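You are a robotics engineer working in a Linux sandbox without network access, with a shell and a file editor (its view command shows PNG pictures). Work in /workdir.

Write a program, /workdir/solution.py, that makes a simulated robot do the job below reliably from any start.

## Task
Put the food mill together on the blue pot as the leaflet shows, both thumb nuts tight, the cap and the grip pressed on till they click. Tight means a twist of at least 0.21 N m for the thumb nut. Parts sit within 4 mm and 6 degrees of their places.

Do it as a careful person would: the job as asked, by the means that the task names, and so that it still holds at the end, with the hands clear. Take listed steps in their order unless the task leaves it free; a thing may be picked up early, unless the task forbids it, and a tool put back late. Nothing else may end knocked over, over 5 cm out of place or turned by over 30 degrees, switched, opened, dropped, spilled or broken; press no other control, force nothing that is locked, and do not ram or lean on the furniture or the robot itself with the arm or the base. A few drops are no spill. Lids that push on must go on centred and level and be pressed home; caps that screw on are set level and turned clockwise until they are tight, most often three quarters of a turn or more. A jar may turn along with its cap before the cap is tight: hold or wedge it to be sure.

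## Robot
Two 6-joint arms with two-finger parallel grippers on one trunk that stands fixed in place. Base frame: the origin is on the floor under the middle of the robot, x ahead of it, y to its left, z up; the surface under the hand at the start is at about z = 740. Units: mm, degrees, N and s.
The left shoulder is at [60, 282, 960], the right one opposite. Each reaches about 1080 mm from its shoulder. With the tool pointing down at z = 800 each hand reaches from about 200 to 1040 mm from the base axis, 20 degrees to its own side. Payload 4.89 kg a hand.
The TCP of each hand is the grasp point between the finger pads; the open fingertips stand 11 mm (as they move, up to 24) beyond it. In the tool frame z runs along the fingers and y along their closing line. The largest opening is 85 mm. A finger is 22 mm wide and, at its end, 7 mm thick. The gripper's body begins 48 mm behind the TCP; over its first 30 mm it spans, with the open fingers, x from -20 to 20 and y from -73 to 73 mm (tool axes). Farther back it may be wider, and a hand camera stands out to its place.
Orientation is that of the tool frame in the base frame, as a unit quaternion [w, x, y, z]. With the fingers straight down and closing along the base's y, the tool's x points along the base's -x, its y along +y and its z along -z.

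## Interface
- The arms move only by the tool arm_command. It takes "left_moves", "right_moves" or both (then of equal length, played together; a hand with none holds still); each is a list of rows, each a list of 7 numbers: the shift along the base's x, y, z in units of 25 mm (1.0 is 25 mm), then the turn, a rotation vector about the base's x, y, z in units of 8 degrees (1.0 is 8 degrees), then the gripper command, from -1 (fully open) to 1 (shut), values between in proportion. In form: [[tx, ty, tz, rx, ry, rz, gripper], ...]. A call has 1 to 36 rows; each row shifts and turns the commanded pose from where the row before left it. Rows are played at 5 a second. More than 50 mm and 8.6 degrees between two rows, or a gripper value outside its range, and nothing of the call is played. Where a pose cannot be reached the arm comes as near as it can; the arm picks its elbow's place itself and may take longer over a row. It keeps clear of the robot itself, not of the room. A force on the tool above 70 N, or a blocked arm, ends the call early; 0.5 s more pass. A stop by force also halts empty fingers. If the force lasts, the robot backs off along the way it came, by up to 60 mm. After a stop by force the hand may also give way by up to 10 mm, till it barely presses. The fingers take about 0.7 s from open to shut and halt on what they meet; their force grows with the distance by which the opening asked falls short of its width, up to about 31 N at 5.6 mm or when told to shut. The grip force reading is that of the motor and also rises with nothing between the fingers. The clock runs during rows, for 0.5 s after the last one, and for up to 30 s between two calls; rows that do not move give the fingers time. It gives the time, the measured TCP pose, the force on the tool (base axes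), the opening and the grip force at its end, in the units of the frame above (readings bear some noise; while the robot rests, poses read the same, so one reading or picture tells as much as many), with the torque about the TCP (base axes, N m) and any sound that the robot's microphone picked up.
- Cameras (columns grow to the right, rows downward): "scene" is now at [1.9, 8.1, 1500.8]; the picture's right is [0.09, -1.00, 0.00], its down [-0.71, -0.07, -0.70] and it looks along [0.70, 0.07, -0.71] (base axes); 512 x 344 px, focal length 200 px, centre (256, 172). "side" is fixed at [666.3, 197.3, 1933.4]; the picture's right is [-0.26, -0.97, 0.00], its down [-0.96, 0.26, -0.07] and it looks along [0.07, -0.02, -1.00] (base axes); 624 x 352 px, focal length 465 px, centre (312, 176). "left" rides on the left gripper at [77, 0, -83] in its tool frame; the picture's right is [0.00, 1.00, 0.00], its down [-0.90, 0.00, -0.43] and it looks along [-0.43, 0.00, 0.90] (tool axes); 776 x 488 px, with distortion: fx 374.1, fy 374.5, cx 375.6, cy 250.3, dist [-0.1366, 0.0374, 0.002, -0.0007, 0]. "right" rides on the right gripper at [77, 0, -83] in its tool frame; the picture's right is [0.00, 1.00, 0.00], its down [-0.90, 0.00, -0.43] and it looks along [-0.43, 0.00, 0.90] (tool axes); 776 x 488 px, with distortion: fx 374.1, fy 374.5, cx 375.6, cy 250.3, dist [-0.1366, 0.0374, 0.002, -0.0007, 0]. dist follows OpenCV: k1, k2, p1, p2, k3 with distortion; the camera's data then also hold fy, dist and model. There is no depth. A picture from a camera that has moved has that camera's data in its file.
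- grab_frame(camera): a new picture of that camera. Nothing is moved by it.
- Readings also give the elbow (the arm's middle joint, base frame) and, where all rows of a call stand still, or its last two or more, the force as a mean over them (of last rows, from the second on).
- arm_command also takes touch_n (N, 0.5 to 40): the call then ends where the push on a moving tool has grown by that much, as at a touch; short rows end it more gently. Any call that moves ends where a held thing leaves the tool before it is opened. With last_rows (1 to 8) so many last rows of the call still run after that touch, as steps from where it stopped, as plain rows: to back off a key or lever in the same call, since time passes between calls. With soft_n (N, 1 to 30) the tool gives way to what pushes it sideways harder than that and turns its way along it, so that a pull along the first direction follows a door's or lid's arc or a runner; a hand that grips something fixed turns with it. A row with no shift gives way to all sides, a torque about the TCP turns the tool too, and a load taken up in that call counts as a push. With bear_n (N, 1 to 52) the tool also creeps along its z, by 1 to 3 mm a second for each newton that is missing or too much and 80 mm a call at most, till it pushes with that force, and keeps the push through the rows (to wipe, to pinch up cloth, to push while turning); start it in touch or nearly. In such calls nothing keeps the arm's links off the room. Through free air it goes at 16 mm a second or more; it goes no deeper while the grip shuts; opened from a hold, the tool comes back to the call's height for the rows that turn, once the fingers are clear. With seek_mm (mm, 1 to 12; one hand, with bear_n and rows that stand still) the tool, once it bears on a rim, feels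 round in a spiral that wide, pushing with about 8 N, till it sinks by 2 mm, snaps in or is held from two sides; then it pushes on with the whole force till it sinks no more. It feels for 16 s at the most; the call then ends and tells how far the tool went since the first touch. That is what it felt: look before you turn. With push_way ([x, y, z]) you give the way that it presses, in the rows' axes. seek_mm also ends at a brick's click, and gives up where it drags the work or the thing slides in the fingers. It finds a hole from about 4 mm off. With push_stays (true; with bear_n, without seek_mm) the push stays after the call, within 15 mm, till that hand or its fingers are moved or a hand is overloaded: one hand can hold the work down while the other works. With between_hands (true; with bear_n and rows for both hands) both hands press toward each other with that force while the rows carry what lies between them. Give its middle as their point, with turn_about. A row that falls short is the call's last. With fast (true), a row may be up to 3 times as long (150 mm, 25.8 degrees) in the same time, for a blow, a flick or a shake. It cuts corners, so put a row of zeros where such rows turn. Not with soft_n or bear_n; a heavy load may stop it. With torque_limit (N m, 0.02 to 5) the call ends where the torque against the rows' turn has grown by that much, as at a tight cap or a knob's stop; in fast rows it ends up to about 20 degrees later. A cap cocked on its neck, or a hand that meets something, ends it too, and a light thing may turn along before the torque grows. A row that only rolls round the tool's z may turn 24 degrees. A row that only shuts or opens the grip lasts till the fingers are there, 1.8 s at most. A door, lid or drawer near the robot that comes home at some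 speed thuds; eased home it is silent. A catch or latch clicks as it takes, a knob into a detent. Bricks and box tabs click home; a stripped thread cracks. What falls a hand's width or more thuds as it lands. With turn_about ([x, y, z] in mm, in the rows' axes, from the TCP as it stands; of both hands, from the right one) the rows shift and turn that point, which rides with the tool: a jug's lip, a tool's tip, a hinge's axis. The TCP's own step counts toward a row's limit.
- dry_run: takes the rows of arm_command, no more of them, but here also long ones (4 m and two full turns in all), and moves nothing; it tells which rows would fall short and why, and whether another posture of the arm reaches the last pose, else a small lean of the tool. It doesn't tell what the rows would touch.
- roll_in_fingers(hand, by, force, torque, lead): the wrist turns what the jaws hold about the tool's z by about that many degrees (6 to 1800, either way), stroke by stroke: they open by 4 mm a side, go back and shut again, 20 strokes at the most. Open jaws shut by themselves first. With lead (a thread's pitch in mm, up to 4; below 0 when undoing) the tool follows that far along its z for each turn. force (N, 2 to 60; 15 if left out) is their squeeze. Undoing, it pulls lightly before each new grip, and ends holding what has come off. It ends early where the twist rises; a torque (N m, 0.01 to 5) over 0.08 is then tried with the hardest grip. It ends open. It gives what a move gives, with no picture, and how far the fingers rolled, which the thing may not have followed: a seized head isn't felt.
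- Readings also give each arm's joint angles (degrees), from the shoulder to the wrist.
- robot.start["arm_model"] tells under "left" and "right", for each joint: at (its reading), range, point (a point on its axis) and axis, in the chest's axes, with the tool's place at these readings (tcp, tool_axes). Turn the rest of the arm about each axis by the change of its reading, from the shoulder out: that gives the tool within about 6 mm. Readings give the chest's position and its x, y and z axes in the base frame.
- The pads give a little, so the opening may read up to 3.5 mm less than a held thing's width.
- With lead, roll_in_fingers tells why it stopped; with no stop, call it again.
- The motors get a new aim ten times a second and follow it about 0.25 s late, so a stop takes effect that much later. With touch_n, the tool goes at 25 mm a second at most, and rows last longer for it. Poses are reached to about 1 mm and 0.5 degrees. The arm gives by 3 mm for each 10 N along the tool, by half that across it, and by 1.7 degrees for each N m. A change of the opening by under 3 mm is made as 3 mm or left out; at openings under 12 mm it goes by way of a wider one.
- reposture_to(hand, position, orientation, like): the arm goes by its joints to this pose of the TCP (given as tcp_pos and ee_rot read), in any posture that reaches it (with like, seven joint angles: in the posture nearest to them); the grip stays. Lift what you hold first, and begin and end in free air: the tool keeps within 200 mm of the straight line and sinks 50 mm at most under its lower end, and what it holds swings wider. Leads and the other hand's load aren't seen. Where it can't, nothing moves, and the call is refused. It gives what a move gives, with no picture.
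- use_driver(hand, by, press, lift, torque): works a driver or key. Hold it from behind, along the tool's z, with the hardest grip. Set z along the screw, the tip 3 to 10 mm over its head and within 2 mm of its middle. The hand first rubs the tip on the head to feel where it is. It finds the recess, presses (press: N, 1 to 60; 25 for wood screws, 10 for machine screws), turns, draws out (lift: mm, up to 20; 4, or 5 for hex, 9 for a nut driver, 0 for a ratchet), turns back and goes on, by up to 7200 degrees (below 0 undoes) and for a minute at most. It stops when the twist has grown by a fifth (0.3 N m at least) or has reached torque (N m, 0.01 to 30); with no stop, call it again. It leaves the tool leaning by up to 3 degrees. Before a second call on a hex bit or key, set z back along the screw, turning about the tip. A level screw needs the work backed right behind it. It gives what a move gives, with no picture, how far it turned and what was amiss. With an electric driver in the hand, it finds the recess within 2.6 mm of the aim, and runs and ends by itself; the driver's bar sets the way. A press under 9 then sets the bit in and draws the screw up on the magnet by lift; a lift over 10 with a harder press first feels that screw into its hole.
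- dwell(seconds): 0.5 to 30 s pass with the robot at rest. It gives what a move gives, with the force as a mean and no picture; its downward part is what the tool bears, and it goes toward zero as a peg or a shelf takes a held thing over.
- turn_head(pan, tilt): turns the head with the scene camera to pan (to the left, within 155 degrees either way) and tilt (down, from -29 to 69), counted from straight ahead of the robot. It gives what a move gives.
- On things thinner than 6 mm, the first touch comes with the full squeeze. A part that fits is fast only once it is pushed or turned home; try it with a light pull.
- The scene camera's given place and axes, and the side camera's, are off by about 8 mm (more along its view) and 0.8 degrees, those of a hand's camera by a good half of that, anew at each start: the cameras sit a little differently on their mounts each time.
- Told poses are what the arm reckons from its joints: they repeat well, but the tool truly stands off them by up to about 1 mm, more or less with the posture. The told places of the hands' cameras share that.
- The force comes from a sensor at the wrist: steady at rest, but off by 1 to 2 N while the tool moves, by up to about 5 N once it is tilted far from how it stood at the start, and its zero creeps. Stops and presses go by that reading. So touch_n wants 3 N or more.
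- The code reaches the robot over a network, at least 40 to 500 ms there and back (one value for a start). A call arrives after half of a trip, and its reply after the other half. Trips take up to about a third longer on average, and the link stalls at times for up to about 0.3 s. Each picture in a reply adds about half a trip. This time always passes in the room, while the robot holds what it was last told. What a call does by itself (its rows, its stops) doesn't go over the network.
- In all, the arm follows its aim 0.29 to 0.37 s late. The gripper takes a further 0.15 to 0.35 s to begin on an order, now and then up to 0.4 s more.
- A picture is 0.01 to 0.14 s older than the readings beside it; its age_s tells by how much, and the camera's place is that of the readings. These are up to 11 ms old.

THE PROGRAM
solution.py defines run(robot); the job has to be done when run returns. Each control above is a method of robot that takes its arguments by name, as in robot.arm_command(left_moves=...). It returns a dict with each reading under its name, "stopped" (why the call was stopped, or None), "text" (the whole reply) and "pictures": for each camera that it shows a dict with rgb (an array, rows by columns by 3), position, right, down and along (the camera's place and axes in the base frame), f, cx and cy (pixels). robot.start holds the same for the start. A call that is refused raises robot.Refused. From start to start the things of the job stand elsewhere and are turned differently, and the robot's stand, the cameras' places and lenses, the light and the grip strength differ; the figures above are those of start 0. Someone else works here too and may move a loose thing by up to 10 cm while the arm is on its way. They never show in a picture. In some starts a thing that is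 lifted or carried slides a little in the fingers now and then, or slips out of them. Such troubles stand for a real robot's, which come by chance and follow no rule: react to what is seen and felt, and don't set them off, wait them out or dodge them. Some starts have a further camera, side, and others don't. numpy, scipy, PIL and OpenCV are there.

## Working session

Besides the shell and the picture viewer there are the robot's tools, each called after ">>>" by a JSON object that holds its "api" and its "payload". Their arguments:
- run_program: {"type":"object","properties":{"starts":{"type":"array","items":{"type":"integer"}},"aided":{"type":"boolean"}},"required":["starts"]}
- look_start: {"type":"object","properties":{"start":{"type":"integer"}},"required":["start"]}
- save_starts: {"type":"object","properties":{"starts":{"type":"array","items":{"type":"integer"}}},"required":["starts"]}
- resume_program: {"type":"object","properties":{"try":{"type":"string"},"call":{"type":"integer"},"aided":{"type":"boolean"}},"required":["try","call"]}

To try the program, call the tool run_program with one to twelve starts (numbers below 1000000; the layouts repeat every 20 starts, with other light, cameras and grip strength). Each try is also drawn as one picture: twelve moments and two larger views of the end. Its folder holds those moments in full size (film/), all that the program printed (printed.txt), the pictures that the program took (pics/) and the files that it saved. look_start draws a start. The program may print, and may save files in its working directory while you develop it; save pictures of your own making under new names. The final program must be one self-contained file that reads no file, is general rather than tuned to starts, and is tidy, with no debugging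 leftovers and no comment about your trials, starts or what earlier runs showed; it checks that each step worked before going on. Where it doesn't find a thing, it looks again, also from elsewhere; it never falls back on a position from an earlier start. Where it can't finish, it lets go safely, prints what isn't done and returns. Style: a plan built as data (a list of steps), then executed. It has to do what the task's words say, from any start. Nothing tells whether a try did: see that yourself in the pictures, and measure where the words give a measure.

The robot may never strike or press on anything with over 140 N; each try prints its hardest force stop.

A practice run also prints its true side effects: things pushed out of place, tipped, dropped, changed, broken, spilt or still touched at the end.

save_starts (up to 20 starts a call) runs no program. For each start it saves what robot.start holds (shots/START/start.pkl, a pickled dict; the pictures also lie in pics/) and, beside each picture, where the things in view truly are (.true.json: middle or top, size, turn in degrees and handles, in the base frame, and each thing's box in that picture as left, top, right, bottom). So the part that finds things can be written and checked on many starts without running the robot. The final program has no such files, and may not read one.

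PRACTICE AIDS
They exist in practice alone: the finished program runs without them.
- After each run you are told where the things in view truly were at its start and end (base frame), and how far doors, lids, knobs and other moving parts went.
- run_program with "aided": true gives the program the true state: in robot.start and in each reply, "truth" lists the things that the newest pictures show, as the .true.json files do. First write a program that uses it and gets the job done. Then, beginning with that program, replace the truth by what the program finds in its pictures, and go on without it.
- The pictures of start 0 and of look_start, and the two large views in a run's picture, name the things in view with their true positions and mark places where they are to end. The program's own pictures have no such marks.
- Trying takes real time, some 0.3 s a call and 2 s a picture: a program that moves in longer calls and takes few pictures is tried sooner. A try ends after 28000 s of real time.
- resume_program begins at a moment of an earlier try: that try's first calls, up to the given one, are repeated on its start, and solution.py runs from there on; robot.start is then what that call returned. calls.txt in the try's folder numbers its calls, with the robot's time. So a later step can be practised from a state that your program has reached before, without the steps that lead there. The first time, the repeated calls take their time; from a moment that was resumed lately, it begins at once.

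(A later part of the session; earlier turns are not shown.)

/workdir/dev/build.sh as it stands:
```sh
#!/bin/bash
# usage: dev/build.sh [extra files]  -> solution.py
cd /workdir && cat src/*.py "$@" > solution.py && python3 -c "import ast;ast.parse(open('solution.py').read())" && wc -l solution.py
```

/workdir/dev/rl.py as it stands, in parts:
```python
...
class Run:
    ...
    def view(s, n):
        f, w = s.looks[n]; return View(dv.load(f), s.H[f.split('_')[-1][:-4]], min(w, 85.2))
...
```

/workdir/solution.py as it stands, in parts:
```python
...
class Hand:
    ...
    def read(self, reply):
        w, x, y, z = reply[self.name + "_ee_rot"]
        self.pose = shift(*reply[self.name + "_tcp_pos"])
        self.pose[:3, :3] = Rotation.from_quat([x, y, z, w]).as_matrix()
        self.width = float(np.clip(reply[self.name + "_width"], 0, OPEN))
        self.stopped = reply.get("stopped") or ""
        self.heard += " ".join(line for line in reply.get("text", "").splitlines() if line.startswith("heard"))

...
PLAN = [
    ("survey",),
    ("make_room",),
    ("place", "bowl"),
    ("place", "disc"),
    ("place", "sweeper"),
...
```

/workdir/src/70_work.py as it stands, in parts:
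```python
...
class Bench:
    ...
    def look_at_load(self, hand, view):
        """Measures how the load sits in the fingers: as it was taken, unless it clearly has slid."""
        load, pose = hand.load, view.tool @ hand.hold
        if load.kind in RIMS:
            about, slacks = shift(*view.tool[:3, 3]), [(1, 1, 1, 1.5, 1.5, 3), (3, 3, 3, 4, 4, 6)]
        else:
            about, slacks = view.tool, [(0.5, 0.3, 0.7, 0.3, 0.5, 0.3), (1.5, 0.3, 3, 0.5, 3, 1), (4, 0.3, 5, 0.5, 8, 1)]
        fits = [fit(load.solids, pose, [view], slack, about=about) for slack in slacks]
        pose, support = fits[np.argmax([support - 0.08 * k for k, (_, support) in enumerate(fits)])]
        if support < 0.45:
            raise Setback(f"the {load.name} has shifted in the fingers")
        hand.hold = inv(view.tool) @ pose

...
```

```bash
cd /workdir; sed -n 331,610p src/70_work.py; cat src/80_run.py
```

```text
        """Lowers the load onto the table at a pose, and lets go of it."""
        tool = goal @ inv(hand.hold)
        self.travel(hand, hand.drawn_in(raised(tool, clearance)), clearance=clearance)
        hand.feel_to(raised(tool, -5), near=12)
        hand.load.pose = goal
        self.let_go(hand)

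    def ferry(self, thing, carry):
        self.take(thing, carry.hand, carry.grasp)
        self.set_down(carry.hand, carry.goal)

    def rescue(self, thing, carry):
        """Gets a thing out of an awkward place and leaves it to settle on the table."""
        hand = carry.hand
        self.take(thing, hand, carry.grasp)
        thing.pose = thing.berth = carry.goal
        if hand.move(hand.drawn_in(hand.aim @ HOVER), pace=5, touch_n=12):
            hand.snags.append(hand.aim)
            hand.load, thing.lost, thing.pose = None, True, hand.pose @ hand.hold
            raise Setback(f"the {thing.name} is caught")
        self.set_down(hand, carry.goal)
        thing.lost = True
        self.look_for(thing)

    def drag(self, thing, change, ease=0.0):
        """Slides the mill by one of its parts. A pull upward by `ease` mm takes weight off it."""
        hand, grasp = self.left, self.best_grasp(thing, change)
        self.close_on(thing, hand, grasp)
        start = hand.aim = hand.pose
        along = (inv(thing.pose @ grasp.tool) @ start)[0, 3]
        end = change @ thing.pose @ grasp.tool @ shift(along)
        path = between(raised(start, ease), raised(end, ease), 4.0, inv(grasp.tool))
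        hand.play([raised(start, ease), *path, path[-1], end])
        for _ in range(5):
            if apart(hand.pose, end) > 0.5:
                hand.play([shift(*0.7 * offset(hand.pose, end)[:2]) @ hand.aim])
        self.let_go(hand)

    def recover(self):
        """Empties the hands and takes them up. A load goes back to where it came from."""
        for hand in self.hands:
            if hand.load is not None:
                hand.load.lost = True
                self.set_down(hand, hand.load.pose, clearance=55.0)
            elif hand.opening == 0 and hand.width > 1:
                self.let_go(hand)
            elif hand.pose[2, 3] < 990:
                self.back_off(hand)

    # Getting ready

    def planned(self, change):
        """Where the parts of the mill will be after a change of the pot's pose."""
        poses = {part.name: change @ part.pose for part in self.mill}
        for name, seat in SEATS.items():
            poses.setdefault(name, poses[seat.onto] @ seat.place)
        return poses

    def router(self, part, change=np.eye(4)):
        poses = self.planned(change)
        standing = [(other, other.pose) for other in part.others(self.things)]
        coming = [(other, poses[other.name]) for other in (self.pot, self.bowl) if other is not part]
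        seats = [poses[part.name] @ turn(z=yaw) for yaw in range(0, 360, SYMMETRY.get(part.kind, 30))]
        return Router(part, self.hands, Space(standing), Space(standing + coming), self.table, seats,
                      SEATS[part.name].clear)

    def within_reach(self):
        """The least change of the pot's pose after which the left hand reaches every seat."""
        fixed = self.space(*self.mill, *[part for part in self.loose() if part.kind not in ("bowl", "sweeper")])
        holds = {name: shift(z=seat.clear) @ grasps_of(self.named[name])[0].tool
                 for name, seat in SEATS.items() if name != "bowl"}
        steps = itertools.product(range(-150, 151, 10), range(-150, 151, 10), range(-20, 21, 10))
        for x, y, yaw in sorted(steps, key=lambda step: math.hypot(step[0], step[1], 1.2 * step[2])):
            change = nudged(self.pot.pose, np.array([x, y, 0, 0, 0, yaw])) @ inv(self.pot.pose)
            poses = self.planned(change)
            spare = STRETCH - self.left.stretch([poses[name] @ tool for name, tool in holds.items()]).max()
            if spare > (10 if x or y or yaw else 4):
                mill = np.vstack([apply(poses[thing.name], thing.cloud) for thing in (self.pot, self.bowl)])
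                if fixed.tree.query(mill)[0].min() > 10:
                    return change
        raise Setback("no place for the pot within reach")

    def put_aside(self, part, change=np.eye(4)):
        """Takes a part to a free spot; if it is hemmed in, its nearest neighbour instead."""
        around = Space([(part, part.pose)])
        near = {other: around.room(apply(other.pose, other.cloud)) for other in self.loose() if other is not part}
        for thing in [part, *sorted((other for other in near if near[other] < 50), key=near.get)]:
            if thing.lost:
                self.look_for(thing)
            router = self.router(thing, change)
            if route := router.shortest(least_stops=1):
                return self.ferry(thing, route[0])
            if carry := router.rescue():
                return self.rescue(thing, carry)
        self.draw_back(part)
        raise Setback(f"the {part.name} is hemmed in")

    def draw_back(self, part):
        """Slides the mill away from a part on the table that lies too close to it to be taken."""
        mill = np.vstack([apply(thing.pose, thing.cloud[::3]) for thing in self.mill[:2]])
        around, others = Space([(part, part.pose)]), self.space(*self.mill).tree
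        if around.room(mill) > 60 or part.foot(part.pose) > TABLE + 10:
            return
        least = min(8, others.query(mill)[0].min() - 2)
        for step in sorted(np.mgrid[-200:201:20, -200:201:20, 0:1].reshape(3, -1).T, key=np.linalg.norm):
            if (around.room(mill + step) > 70 and self.inside(shift(*step) @ self.pot.pose) > 90
                    and all(others.query(mill + way)[0].min() > least for way in spaced(0 * step, step, 10))
                    and self.holds(self.base, shift(*step))):
                return self.slide_mill(shift(*step))

    def slide_mill(self, change):
        self.ready = False
        self.drag(self.base, change)
        self.move_part(self.pot, change @ self.pot.pose)
        self.base.lost = True

    def make_room(self):
        """Takes parts aside that the mill would cover or shut in, and draws the pot within reach."""
        for _ in range(5):
            if self.base.lost:
                self.find_mill()
            if self.base is self.pot and self.pot.pose[0, 1] < 0:       # its y points away from the robot
                self.pot.pose = self.pot.pose @ turn(z=180)
            change = self.within_reach()
            site = self.planned(change)
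            mill = Space([(self.pot, pose) for pose in between(site["pot"], self.pot.pose, 15.0)]
                         + [(self.pot, site["pot"]), (self.bowl, site["bowl"])])
            for part, _ in itertools.product(self.loose(), range(2)):
                self.take_stock()
                room = mill.room(apply(part.pose, part.cloud)) if part not in (self.bowl, *self.mill) else 100
                if room < 15 or room < 60 and not self.router(part, change).straight(part.pose):
                    self.put_aside(part, change)
            if np.allclose(change, np.eye(4)):
                self.ready = True
                return
            self.slide_mill(change)
        raise Setback("the pot does not come within reach")

    # Putting together

    def bring(self, part):
        """Fetches a part, over stops on the table if need be, to above its seat."""
        for _ in range(6):
            route = self.router(part).shortest()
            if route is None:
                self.put_aside(part)
            elif len(route) > 1:
                self.ferry(part, route[0])
            else:
                hand, grasp, seat = route[0]
                self.take(part, hand, grasp)
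                self.travel(hand, seat @ shift(z=SEATS[part.name].clear) @ grasp.tool)
                same = inv(seat) @ self.seat(part)      # a turn that leaves the part as it is
                hand.hold = hand.hold @ same
                part.pose = part.berth = part.berth @ same
                return
        raise Setback(f"no way to bring the {part.name} to its place")

    def line_up(self, part):
        """Looks at the load and at the mill. Returns the pose of the tool with the load seated."""
        hand, guide = self.left, self.named[SEATS[part.name].onto]
        view = hand.look()
        self.look_at_load(hand, view)
        held = [(part.solids, view.tool @ hand.hold)]
        self.follow(self.base, [view], (3, 3, 0.5, 0, 0, 1.5), held)
        if guide is not self.base:
            self.follow(guide, [view], (0.7, 0.7, 0, 0.3, 0.3, 2 * (guide.kind in SYMMETRY)), held)
        return self.seat(part) @ inv(hand.hold)

    def lower(self, part):
        """Lowers the load till it rests; where it lands on a rim, it feels for the hole."""
        hand, seat, tool = self.left, SEATS[part.name], self.line_up(part)
        axis, well_on = self.seat(part)[:3, 2], seat.rest + min((seat.entry - seat.rest) / 2, 7)
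        hand.move(shift(*axis * (seat.entry + 6)) @ tool, pace=5, touch_n=8)
        hand.aim, goal = hand.pose, shift(*axis * (seat.rest - 3)) @ tool
        for _ in range(3):
            hand.move(goal, pace=2, touch_n=5)
            if offset(tool, hand.aim)[:3] @ axis < well_on:
                return
            hand.play([hand.aim] * 2, bear_n=8, seek_mm=4)
            goal = shift(*axis * min(offset(hand.aim, goal)[:3] @ axis, -1)) @ hand.aim
        raise Setback(f"the {part.name} does not go on")

    def place(self, name):
        """Puts a part on, unless it is in its place already, and sees that it sits there."""
        part = self.named[name]
        if not self.ready:
            self.make_room()
        if part.lost:
            self.mill = [other for other in self.mill if other is not part]
            self.look_for(part)
        self.take_stock()
        if part not in self.mill:
            self.bring(part)
            self.left.heard = ""
            self.lower(part)
            part.pose, part.lost = self.settled(part), True
            self.let_go(self.left)
            self.admit(part, self.inspect())
        if part not in self.mill:
            raise Setback(f"the {name} does not sit right")

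    def tighten(self, name):
        nut, hand = self.named[name], self.left
        self.place(name)
        self.reach_for(nut, hand, self.best_grasp(nut))
        for _ in range(5):
            hand.read(self.robot.roll_in_fingers(hand=hand.name, by=1800, torque=TWIST, lead=PITCH))
            hand.aim, hand.opening = hand.pose, hand.width
            if hand.stopped:
                break
        tight = "twist" in hand.stopped
        self.back_off(hand)
        views = self.inspect()
        if not (tight and self.sits(nut, views, self.seat(nut))):
            self.admit(nut, views)
            raise Setback(f"the {name} does not get tight")

    def press(self, name):
        """Pushes on a part with the shut fingers, harder and harder, until it clicks."""
        part, hand = self.named[name], self.left
        self.place(name)
        top = apply(part.pose, [0, 0, part.cloud[:, 2].max()])
        tool = raised(tool_at(*top), tip_reach(0.0))
        self.travel(hand, raised(tool, 20), 0.0)
        hand.aim = hand.pose
        hand.feel_to(raised(tool, -6), near=12)
        for force in PUSHES:
            hand.play([hand.aim] * 6, bear_n=force)
            if clicked := "snap" in hand.heard or "click" in hand.heard:
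                break
        self.back_off(hand)
        if not clicked:
            self.admit(part, self.inspect())
            raise Setback(f"the {name} does not click")

    def true_up(self):
        """Centres the bowl on the pot, its lugs over the handles, by the bar that is fast on it."""
        for limit in (1.0, 1.2, 1.4, 1.7, 2.0, 2.5):
            views = self.inspect((-90, 90), back=120)
            guess = shift(*offset(self.pot.pose, self.bowl.pose)[:2]) @ self.pot.pose
            screens = self.pot.screens(self.things, guess)
            self.pot.pose = fit(self.pot.solids, guess, views, (2, 2, 0, 0, 0, 3), screens)[0]
            x, y, *_, yaw = offset(self.bowl.pose, self.seat(self.bowl))
            if max(math.hypot(x, y), abs(yaw)) < limit:
                return
            goal = nudged(self.bowl.pose, np.array([x, y, 0, 0, 0, yaw]))
            self.drag(self.named["bar"], goal @ inv(self.bowl.pose), ease=2.0)
            self.move_part(self.bowl, goal)
        raise Setback("the bowl does not stay centred on the pot")

    def turn_straight(self, name):
        """Turns the sweeper by its square, so that the crank will lie along the bar."""
        part = self.named[name]
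        for _ in range(3):
            self.follow(part, self.inspect(), (0.7, 0.7, 0, 0.3, 0.3, 4))
            yaw = offset(part.pose, self.seat(part))[5]
            if abs(yaw) < 2.5:
                return
            goal = part.pose @ turn(z=yaw)
            self.drag(part, goal @ inv(part.pose))
            self.move_part(part, goal)

    def look_over(self):
        """A last look at the parts on top."""
        views = self.inspect()
        for part in self.of_kind("nut", "crank", "grip", "cap"):
            if not self.sits(part, views, self.seat(part)):
                raise Setback(f"the {part.name} does not sit right")

    def stand_clear(self):
        for hand in self.hands:
            self.go(hand, hand.home)


# ----------------------------------------------------------------------------------------------
# The plan
# ----------------------------------------------------------------------------------------------

PLAN = [
    ("survey",),
    ("make_room",),
    ("place", "bowl"),
    ("place", "disc"),
    ("place", "sweeper"),
    ("place", "spring"),
    ("place", "collar"),
    ("place", "bar"),
    ("place", "first nut"),
    ("tighten", "first nut"),
    ("place", "second nut"),
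    ("tighten", "second nut"),
    ("true_up",),
    ("turn_straight", "sweeper"),
    ("place", "crank"),
    ("place", "grip"),
    ("press", "grip"),      # before the cap, which this push would lever off again
    ("place", "cap"),
    ("press", "cap"),
    ("look_over",),
    ("stand_clear",),
]
TRIES = 10


def carry_out(bench, action, *parts):
    """Tries a step until it works. Returns None, or what went wrong the last time."""
    trouble = None
    for _ in range(TRIES):
        try:
            if trouble:
                bench.recover()
            return getattr(bench, action)(*parts)
        except (Setback, bench.robot.Refused) as setback:
            trouble = str(setback)
    return trouble


def run(robot):
    bench = Bench(robot)
    for number, step in enumerate(PLAN):
        if trouble := carry_out(bench, *step):
            carry_out(bench, "recover")
            carry_out(bench, "stand_clear")
            print(f"Stopped, as {trouble}. Not done:", "; ".join(map(" ".join, PLAN[number:-1])))
            return
    print("The food mill is put together.")
```

```bash
cd /workdir; export OMP_NUM_THREADS=1 OPENBLAS_NUM_THREADS=1; cat dev/simplan.py | head -80; (time python3 dev/simplan.py 'range(0,10)' 1 > /tmp/sp_a.txt 2>&1) 2>/tmp/sp_a.time & (time python3 dev/simplan.py 'range(10,20)' 1 > /tmp/sp_b.txt 2>&1) 2>/tmp/sp_b.time; wait; cat /tmp/sp_a.txt /tmp/sp_b.txt | cut -c1-220; cat /tmp/sp_a.time
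```

```text
# offline planning test on the 20 layouts, with truth
exec(open('/workdir/dev/ld.py').read())
import time,os
class FakeRobot:
    def __init__(s,k): s.start=pickle.load(open(f'/workdir/shots/{k}/start.pkl','rb'))
def layout(k):
    T={}
    for f in glob.glob(f'/workdir/shots/{k}/pics/*.true.json'):
        for t in json.load(open(f))['things']:
            n=NAMES.get(t['name'])
            if n is None: continue
            P=true_pose(t)
            if n=='nut': n='first nut' if 'first nut' not in T or apart(T['first nut'],P)<5 else 'second nut'
            if n=='pot' and heading(P)>0: P=P@turn(z=180)
            T[n]=P
    for f in RECS+RECS7:
        if int(f.split('start')[1].split('/')[0])%20==k: T['leaflet']=pickle.load(open(f.replace('rec.pkl','det.pkl'),'rb'))[1]['leaflet']
    return T
def bench(k,seed=0):
    b=Bench(FakeRobot(k)); T=layout(k); rng=np.random.default_rng(seed+k)
    for n,t in b.named.items(): t.pose=T[n]; t.lost=False
    g=b.named['grip']; c=apply(g.pose,[0,0,23]); g.pose=shift(*c[:2])@turn(z=rng.uniform(0,360))@shift(-23)@g.rests[0]
    b.table=pickle.load(open('/workdir/dev/tables.pkl','rb'))[k]
    for h in b.hands: h.aim=h.home
    return b
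def settle(b,t):
    t.lost=False
    if len(t.rests)>1:
        r=max(t.rests,key=lambda rest:rest[2,:3]@t.pose[2,:3]); P=turn(z=heading(t.pose@inv(r)))@r
        t.pose=shift(*(apply(t.pose,t.middle)-apply(P,t.middle))[:2])@P
def fake(b,out):
    """Replaces the robot by bookkeeping."""
    def play(self,poses,opening=None,**o):
        self.opening=self.opening if opening is None else opening
        path=[self.aim,*poses]
        for p,q in zip(path,path[1:]):
            d=offset(p,q); assert np.linalg.norm(d[:3])<50 and np.linalg.norm(d[3:])<8.6,d
        if self.spare(np.array(poses)).min()<-7: out.append('REACH%.0f'%self.spare(np.array(poses)).min())
        (last,middle,first),_=self.wrist(np.array(poses)); bend=np.degrees(np.arccos(np.abs((unit(first-middle)*np.array(poses)[:,:3,2]).sum(1))))
        if bend.min()<42: out.append('B%.0f'%bend.min())
        self.aim=self.pose=poses[-1]; self.width=self.opening or self.w
    Hand.play=play; Hand.look=lambda s:None
    Bench.confirm=lambda *a:None; Bench.look_for=settle; Bench.find_mill=lambda s:setattr(s.base,'lost',False); Bench.look_at_load=lambda *a:None
    def take(self,thing,hand,grasp):
        hand.w=grasp.width; out.append(thing.name[:3]+':'+hand.name[0].upper()+('%.0f'%grasp.strain if grasp.strain>1 else '')); TAKE(self,thing,hand,grasp)
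    Bench.close_on=take
TAKE=Bench.close_on
if __name__=='__main__':
  for k in eval(sys.argv[1]):
    b=bench(k,int(sys.argv[2]) if len(sys.argv)>2 else 0); out=[f'{k}:']; fake(b,out); t0=time.time(); p0=b.named['pot'].pose
    try: b.make_room()
    except Setback as e: out.append('FAIL '+str(e))
    d=offset(p0,b.named['pot'].pose); out.append('[%.0f %.0f %.0f]'%(d[0],d[1],d[5]))
    for name in SEATS:
        t=b.named[name]; t1=time.time()
        if len(sys.argv)>3 and len(t.rests)>1:
            r=t.rests[min(int(sys.argv[3]),len(t.rests)-1)]; c=apply(t.pose,t.middle); P=turn(z=np.random.default_rng(k).uniform(0,360))@r; t.pose=shift(*(c-apply(P,t.middle))[:2])@P
        try:
            b.bring(t); b.left.move(b.seat(t)@inv(b.left.hold)); t.pose=b.seat(t); b.let_go(b.left)
        except Setback as e:
            if os.environ.get('TB'): import traceback; traceback.print_exc(); pickle.dump(dict(poses={t.name:t.pose for t in b.things},mill=[t.name for t in b.mill],table=b.table,hands={h.name:(h.mount,h.aim,h.opening,h.load and h.load.name,h.hold) for h in b.hands}),open('/tmp/fail.pkl','wb'))
            out.append('FAIL:'+name+('' if 'no way to bring' in str(e) else ' '+str(e))); t.pose=b.planned(b.pot.pose)[name]
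            for h in b.hands: h.load=None; h.aim=h.home
        b.mill.append(t)
        try: b.circle(b.left,b.pot.pose,(-55,55),70)
        except Setback as e: out.append('INSP '+str(e))
        try:
            if t.kind=='nut': b.reach_for(t,b.left,b.best_grasp(t)); b.back_off(b.left)
            if name=='second nut': b.drag(b.named['bar'],shift(2,2),2.0)
            if name=='crank': t.pose=b.settled(t)
        except Setback as e: out.append('X '+str(e))
        if time.time()-t1>8: out.append('(%ds)'%(time.time()-t1))
    print(' '.join(out),'%ds'%(time.time()-t0),flush=True)
0: fir:L [0 0 0] bow:L dis:L swe:R swe:L spr:L col:L bar:L fir:L sec:L bar:L cra:L gri:L45 gri:L cap:L 17s
1: [0 0 0] bow:L dis:R dis:L swe:R swe:L spr:L col:L bar:L fir:L sec:L bar:L cra:L gri:R45 gri:L cap:L 16s
2: col:L [0 0 0] bow:L dis:L15 dis:L swe:R swe:L spr:L col:L bar:L fir:L sec:L bar:L cra:L gri:R45 gri:L cap:L 18s
3: sec:L cra:L [0 0 0] bow:L dis:R dis:L swe:R swe:L spr:L col:L bar:L fir:L sec:L bar:L cra:L gri:R45 gri:L cap:L 20s
4: dis:R15 spr:L fir:L pot:L [-10 0 -10] bow:L dis:L swe:R swe:L spr:L col:L bar:L fir:L sec:L bar:L cra:L gri:R49 gri:L cap:L 19s
5: [0 0 0] bow:L dis:L swe:R swe:L spr:L col:L bar:L fir:L sec:L bar:L cra:L gri:L45 gri:L cap:L 13s
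6: spr:R fir:R pot:L [-20 10 -10] bow:L dis:R dis:L swe:R swe:L spr:L col:L bar:R bar:L fir:L sec:L bar:L cra:L gri:R45 gri:L cap:L 20s
7: spr:L fir:L [0 0 0] bow:L dis:L swe:R35 swe:L spr:L col:L bar:L fir:L sec:L bar:L cra:L gri:L15 gri:R69 gri:L cap:L 24s
8: dis:R45 col:L fir:L gri:R59 pot:L [-30 20 -20] bow:L dis:L swe:R35 swe:L spr:L col:L bar:L fir:L sec:L bar:L cra:L gri:L cap:R cap:L 24s
9: col:L fir:L cap:L [0 0 0] bow:L dis:L swe:R swe:L spr:L col:L bar:L fir:L sec:L bar:L cra:L gri:R25 gri:R69 gri:L cap:L 25s
10: spr:L [0 0 0] bow:L dis:L swe:R swe:L spr:L col:L bar:L fir:L sec:L bar:L cra:L gri:L45 gri:L cap:L 16s
11: spr:L col:L [0 0 0] bow:L dis:L15 dis:L swe:R35 swe:L spr:L col:L bar:L fir:L sec:L bar:L cra:L gri:L69 gri:L cap:L 21s
12: dis:R15 fir:L [0 0 0] bow:L dis:L swe:R swe:L spr:L col:L bar:L fir:L sec:L bar:L cra:L gri:L49 gri:L cap:L 18s
13: [0 0 0] bow:L dis:L swe:R swe:L spr:L col:L bar:L fir:L sec:L bar:L cra:L gri:L45 gri:L cap:L 16s
14: [0 0 0] bow:L dis:L swe:R swe:L spr:L col:L bar:L fir:L sec:L bar:L cra:L gri:L45 gri:L cap:L35 cap:L 21s
15: fir:R [0 0 0] bow:L dis:L15 dis:L swe:R swe:L spr:L col:L bar:R bar:L fir:L sec:L bar:L cra:L gri:L45 gri:L cap:L 18s
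16: [0 0 0] bow:L dis:R dis:L swe:R swe:L spr:L col:L bar:L fir:L sec:L bar:L cra:L gri:R45 gri:L cap:L 16s
17: dis:L25 fir:R gri:L49 cap:L pot:L [-30 10 -10] bow:L dis:L swe:R swe:L spr:L col:L bar:R bar:L fir:L sec:L bar:L cra:L gri:L cap:L 25s
18: dis:L35 spr:L pot:L [-40 10 -20] bow:L dis:L swe:R35 swe:L spr:L col:L bar:R15 bar:L fir:L sec:L bar:L cra:R cra:L gri:L45 gri:L cap:L 18s
19: fir:L gri:L45 [0 0 0] bow:L dis:L swe:R swe:L spr:L col:L bar:L fir:L sec:L bar:L cra:L gri:L cap:L 21s

real	3m22.358s
user	3m17.814s
sys	0m3.631s
```

```bash
cd /workdir; cat dev/x_log.py; cat dev/x_run.py; cat dev/x_chaos.py; cat dev/ev.sh; cat /tmp/t4.py
```

```text
# ---- dev harness
import pickle, time, os, traceback, re
np.set_printoptions(precision=1, suppress=True, linewidth=220)
LOGF = open('log.txt', 'w'); TRUTHF = open('truth.pkl', 'wb')
def log(*a): print(*a, file=LOGF, flush=True)
SHORT = {'blue enamel pot': 'pot', 'food mill bowl': 'bowl', 'sieve disc': 'disc', 'spiral sweeper': 'sweeper', 'coil spring': 'spring', 'white collar': 'collar',
         'cross bar': 'bar', 'red crank': 'crank', 'thumb nut': 'nut', 'wooden grip': 'grip', 'red cap': 'cap', 'leaflet': 'leaflet'}
def pp(P): return '(%.1f %.1f %.1f y%.1f l%.1f)' % (*P[:3, 3], heading(P), lean(P)) if P is not None else 'None'
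class Spy:
    def __init__(s, robot): s.r = robot; s.n = 0; s.start = robot.start; s.Refused = robot.Refused; s.truth = []; s.about = None; s.last = {}; s.handled = set()
    def __getattr__(s, name):
        def call(**kw):
            try: o = getattr(s.r, name)(**kw)
            except s.r.Refused as e: s.n += 1; log(s.n, 'REFUSED', name, e); raise
            s.n += 1
            if name == 'grab_frame':
                s.truth = o.get('truth', []); pickle.dump((s.n, s.truth), TRUTHF); TRUTHF.flush()
                for t in s.truth:
                    n = SHORT.get(t['name'], t['name']); c = np.array(t['centre']); old = s.last.setdefault(n, [])
                    if n != s.about and n not in s.handled and len(old) >= 1 + (n == 'nut') and min(np.linalg.norm(c - x) for x in old) > 8: log('   MOVED', n, old[-1], c, 't', t['tilt'])
                    if not old or min(np.linalg.norm(c - x) for x in old) > 1: old.append(c); s.handled.discard(n) if n != s.about else 0
                log(s.n, 'look', kw['camera'], ' '.join('%s%s y%s t%s' % (SHORT.get(t['name']), t['centre'], t['yaw'], t['tilt']) for t in s.truth if s.about and SHORT.get(t['name']) == s.about))
                return o
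            h = kw.get('hand') or ('left' if 'left_moves' in kw else 'right')
            rows = np.array(kw.get(h + '_moves', np.zeros((1, 7)))); opts = {k: v for k, v in kw.items() if not k.endswith('_moves') and k != 'hand'}
            said = [l for l in o['text'].split('\n') if not l.startswith(('left_', 'right_', 'time_s', 'chest', 'head', 'truth', 'stops so far')) and l.strip() and 'joints allow' not in l]
            said = [re.sub(r'; the commanded pose.*| \((left|right) hand\)', '', l).replace('the force on the tool changed by as much as was asked', 'TOUCH').replace('stopped in row', 'row') for l in said]
            log(s.n, 't%.0f' % o['time_s'], name if name != 'arm_command' else '', h[0], len(rows), str(np.round(rows[:, :3].sum(0) * 25).astype(int)).replace('  ', ' '), ' '.join('%s=%s' % i for i in opts.items()), '->', np.array(o[h + '_tcp_pos']), 'F', np.array(o[h + '_wrist_force']),
                'T', ' '.join('%.2f' % x for x in o[h + '_wrist_torque']), 'w', o[h + '_width'], '|'.join(said)[:420])
            return o
        return call
_fit = fit
def fit(solids, pose, views, slack, screens=(), about=None):
    out, sup = _fit(solids, pose, views, slack, screens, about)
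    if len(views) <= 3 and VERBOSE:
        name = next((k for k, v in SHAPES.items() if v is solids), '?')
        log('    fit', name, pp(out), 'moved', offset(pose, out), 'sup %.2f' % sup)
    return out, sup
VERBOSE = True
def spy_on(cls, *names):
    for name in names:
        def wrapper(self, *a, _f=getattr(cls, name), _n=name, **k):
            t = next((x.name if isinstance(x, Thing) else x for x in a if isinstance(x, (Thing, str))), None)
            if t is not None: self.robot.about = t.split()[-1]
            if _n in ('take', 'drag'): self.robot.handled.add(self.robot.about)
            g = next((x for x in a if isinstance(x, Grasp)), None)
            if _n in TOP: save(self, _n + (t or ''))
            log('==', _n, t or '', 'tilt %.0f' % g.strain if g else ''); t0 = time.process_time()
            try: r = _f(self, *a, **k)
            except Setback as e:
                if not hasattr(e, 'seen'): log('== SETBACK in', _n, ':', e); e.seen = 1
                raise
            if r is not None and not isinstance(r, (list, tuple)): log('==', _n, '->', pp(r) if np.shape(r) == (4, 4) else r)
            if _n in ('look_for', 'survey'): log('== found', {x.name: pp(x.pose) for x in self.things if t in (None, x.name)}, 'cpu %.0f' % (time.process_time() - t0))
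            return r
        setattr(cls, name, wrapper)
TOP = ('look_for', 'put_aside', 'make_room', 'place', 'tighten', 'press', 'true_up', 'turn_straight', 'recover', 'lower')
def state(b):
    return dict(poses={t.name: t.pose for t in b.things}, lost=[t.name for t in b.things if t.lost], mill=[t.name for t in b.mill], table=b.table,
                hands={h.name: (h.mount, h.aim, h.opening, h.load and h.load.name, h.hold) for h in b.hands})
def save(b, tag):
    pickle.dump(state(b), open('ck_%s_%d.pkl' % (tag.replace(' ', ''), b.robot.n), 'wb'))
def restore(b, f):
    d = pickle.loads(f[1]); b.robot.n = f[0]
    for t in b.things: t.pose = d['poses'][t.name]; t.lost = t.name in d.get('lost', [])
    b.ready = True; b.mill = [b.named[n] for n in d['mill']]; b.table = d['table']
    for h in b.hands:
        h.mount, h.aim, h.opening, load, h.hold = d['hands'][h.name]; h.load = load and b.named[load]
_sightings = Chart.sightings
def quiet_sightings(self, wanted, *a, **k):
    global VERBOSE
    VERBOSE = False
    try: r = _sightings(self, wanted, *a, **k)
    finally: VERBOSE = True
    if len(wanted) == 1: log('    sightings', *['%.2f%s' % (m, pp(p)) for m, p, t in r[:3]])
    return r
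Chart.sightings = quiet_sightings
_tint = Thing.tint
def tint(self, *a):
    r = _tint(self, *a); t = np.array(TINTS.get(self.kind, STEEL)); m = (r - t) / ([0.06, 0.06, 0.3] + 0.25 * np.abs(t))
    if VERBOSE: log('    tint', self.kind, '%.2f %.2f %.2f' % tuple(r), 'factor %.2f' % math.exp(-.5 * m @ m))
    return r
Thing.tint = tint
def quiet(name):
    def wrapper(self, thing, *a, _f=getattr(Bench, name)):
        global VERBOSE
        _s = Thing.sighting; seen = []
        def sighting(t, *a, **k):
            global VERBOSE
            VERBOSE = False; r = _s(t, *a, **k); VERBOSE = True; seen.append(r); return r
        Thing.sighting = sighting
        try: out = _f(self, thing, *a)
        finally: VERBOSE = True; Thing.sighting = _s
        log('    ' + name, '%.2f%s of' % (out[0], pp(out[1])), *['%.2f%s' % (m, pp(p)) for m, p in sorted(seen, key=lambda x: -x[0])[:4]])
        return out
    setattr(Bench, name, wrapper)
quiet('examine')
spy_on(Bench, 'survey', 'make_room', 'take', 'set_down', 'drag', 'look_for', 'line_up', 'lower', 'place', 'tighten', 'press', 'true_up', 'turn_straight', 'sits', 'recover', 'look_over', 'reach_for', 'examine', 'draw_back', 'slide_mill', 'rescue', 'put_aside', 'find_mill')

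STATE = %s
FROM, TO = None, None
def prepare(b): pass
#HOOK
def run(robot):
    b = Bench(Spy(robot)); plan = PLAN
    try:
        if STATE:
            restore(b, STATE); prepare(b)
            for h in b.hands: h.aim = h.pose
        for step in PLAN[PLAN.index(FROM) if FROM else 0:PLAN.index(TO) if TO else None]:
            if trouble := carry_out(b, *step):
                log('#### FAILED', step, trouble); print('FAILED', step, trouble); carry_out(b, 'recover'); carry_out(b, 'stand_clear'); break
        else: log('#### DONE'); save(b, 'end')
    except Exception:
        log(traceback.format_exc()); print('CRASH')
# fault injection for testing the recovery code (practice only): the fingers are opened on the way
import zlib
_play = Hand.play; DROPS = {}
def chaos_setup(robot, n_table, n_mill):
    rng = np.random.default_rng(zlib.crc32(robot.start['pictures']['left']['rgb'].tobytes()))
    names = list(rng.permutation(['disc', 'sweeper', 'spring', 'collar', 'bar', 'first nut', 'crank', 'grip', 'cap', 'bowl', 'second nut']))
    for k, n in enumerate(names[:n_table + n_mill]): DROPS[str(n)] = ('table' if k < n_table else 'mill', np.random.default_rng(rng.integers(1 << 30)))
    log('CHAOS', {k: v[0] for k, v in DROPS.items()})
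def chaos_play(self, poses, opening=None, **options):
    load = self.load
    if load is None or options or len(poses) < 9 or load.name not in DROPS: return _play(self, poses, opening, **options)
    mode, rng = DROPS[load.name]; pot = BENCH.pot.pose
    d = np.array([apart(p @ self.hold, pot) for p in poses])
    ok = [k for k in range(3, len(poses)) if (d[k] > 130 + load.size * .5 and k < 16 if mode == 'table' else 25 < d[k] < 110)]
    if not ok: return _play(self, poses, opening, **options)
    del DROPS[load.name]; k = int(rng.choice(ok)); _play(self, poses[:k + 1])
    if mode == 'table' and load.kind not in ('bowl',) and rng.random() < 0.5:
        a = rng.uniform(0, 6.283); t = rng.uniform(10, 30) * (0.5 if load.kind == 'bar' else 1)
        goal = self.drawn_in(nudged(self.aim, np.array([0, 0, rng.uniform(10, 40), t * math.cos(a), t * math.sin(a), 0])))
        up = self.drawn_in(raised(self.aim, goal[2, 3] - self.aim[2, 3]))
        way = np.array([*between(self.aim, up, 20), *between(up, goal, 20)])
        if self.spare(way, standing=True).min() > -6 and BENCH.space(load).gaps(self, way, np.vstack([hand_balls(round(self.width)), load_balls(load, self.hold)])).min() > 5: _play(self, list(way))
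    log('== INJECTED drop of', load.name, mode, pp(self.aim @ self.hold))
    _play(self, [self.aim] * 4, min(self.width + 25, OPEN)); _play(self, [self.aim] * 4, 0.0)
Hand.play = chaos_play
_init = Bench.__init__
def chaos_init(self, robot):
    global BENCH
    _init(self, robot); BENCH = self; chaos_setup(robot, *CHAOS)
Bench.__init__ = chaos_init
#!/bin/bash
# events of a batch: dev/ev.sh 016
for f in runs/$1_*/log.txt; do echo -n "$(basename $(dirname $f)): "; grep -E "^== (take|set_down|drag|lower|tighten|press|true_up|turn_straight|look_over|look_for [a-z ]+ $|SETBACK|INJECTED|rescue|look_into)|^####|MOVED|Traceback|seek_mm|limit|REFUSED" $f | sed -E 's/first nut/n1/g; s/second nut/n2/g; s/== take ([a-z12]{2,3})[a-z]* tilt 0/\1/; s/== take ([a-z12]{2,3})[a-z]* tilt ([0-9]+)/\1\2/; s/== set_down.*/v/; s/== INJECTED drop of ([a-z0-9]+) ([a-z]+).*/<\2>/; s/== rescue.*/RESC/; s/== look_into.*/INTO/; s/== lower.*/L/; s/== drag.*/drag/; s/== tighten.*/T/; s/== press.*/P/; s/== true_up.*/U/; s/== turn_straight.*/S/; s/== look_over.*/O/; s/== look_for.*/?/; s/== SETBACK in [a-z_]+ : (the )?(.*)/[\2]/; s/ +MOVED ([a-z]+).*/(M \1)/; s/.*seek_mm.*/seek/; s/.*limit.*/FORCE/; s/slipped out of the fingers/SLIP/; s/is not where it was/GONE/' | tr '\n' ' ' | cut -c1-${2:-600}; echo; done
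exec(open('/workdir/dev/epi.py').read().split("if __name__")[0])
for run,nth,ex in eval(sys.argv[1]):
    R=Run(glob.glob('/workdir/runs/*_start%d'%run)[-1]); e=episodes(R)[nth]; b,t=setup(R,e); last=t.pose; t0=time.time()
    b.recheck(last,[R.view(k) for k in e['circle'][:3]]); t.searches=1
    m,p=t.make_out(last,60,b.puzzles([R.view(k) for k in e['examine'][ex]]),b.things)
    print(run,t.name,'%.2f'%m,pp(p),truth_of(R,e['examine'][ex][0],t,p),'%ds'%(time.time()-t0),flush=True)
```

```bash
cd /workdir; cat > src/00_head.py <<'EOF'
"""Puts the food mill together on the blue pot.

Every part has a model made of a few solids, which is fitted to the edges in the pictures of the two
hand cameras. The left hand does the assembly; parts that it can't reach, or that lie badly, are
first moved over free spots of the table. PLAN, at the end of this file, lists the steps. Each step
checks its own result and raises a Setback if that is amiss; it is then tried again.
"""

EOF
dev/build.sh; awk 'length>120' solution.py | wc -l; awk 'length>110' solution.py | wc -l; python3 -m pyflakes solution.py 2>&1 | head; python3 - <<'EOF'
import ast,re
s=open('/workdir/solution.py').read(); t=ast.parse(s)
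names=set()
for n in ast.walk(t):
    if isinstance(n,(ast.FunctionDef,ast.ClassDef)): names.add(n.name)
for n in t.body:
    if isinstance(n,ast.Assign):
        for x in ast.walk(n.targets[0]):
            if isinstance(x,ast.Name): names.add(x.id)
for n in sorted(names):
    if len(re.findall(r'\b'+n+r'\b',s))<2: print('unused',n)
EOF
```

```text
2035 solution.py
1
19
python3.13: No module named pyflakes
unused run
```

```bash
cd /workdir; python3 - <<'EOF'
p='src/70_work.py'; s=open(p).read()
a="""            about, slacks = view.tool, [(0.5, 0.3, 0.7, 0.3, 0.5, 0.3), (1.5, 0.3, 3, 0.5, 3, 1), (4, 0.3, 5, 0.5, 8, 1)]
"""
b="""            about = view.tool
            slacks = [(0.5, 0.3, 0.7, 0.3, 0.5, 0.3), (1.5, 0.3, 3, 0.5, 3, 1), (4, 0.3, 5, 0.5, 8, 1)]
"""
assert a in s; open(p,'w').write(s.replace(a,b))
EOF
dev/build.sh; awk 'length>120' solution.py | wc -l; cp -r src /tmp/src_v6; cp solution.py /tmp/solution_v6.py
```

```text
2036 solution.py
0
```

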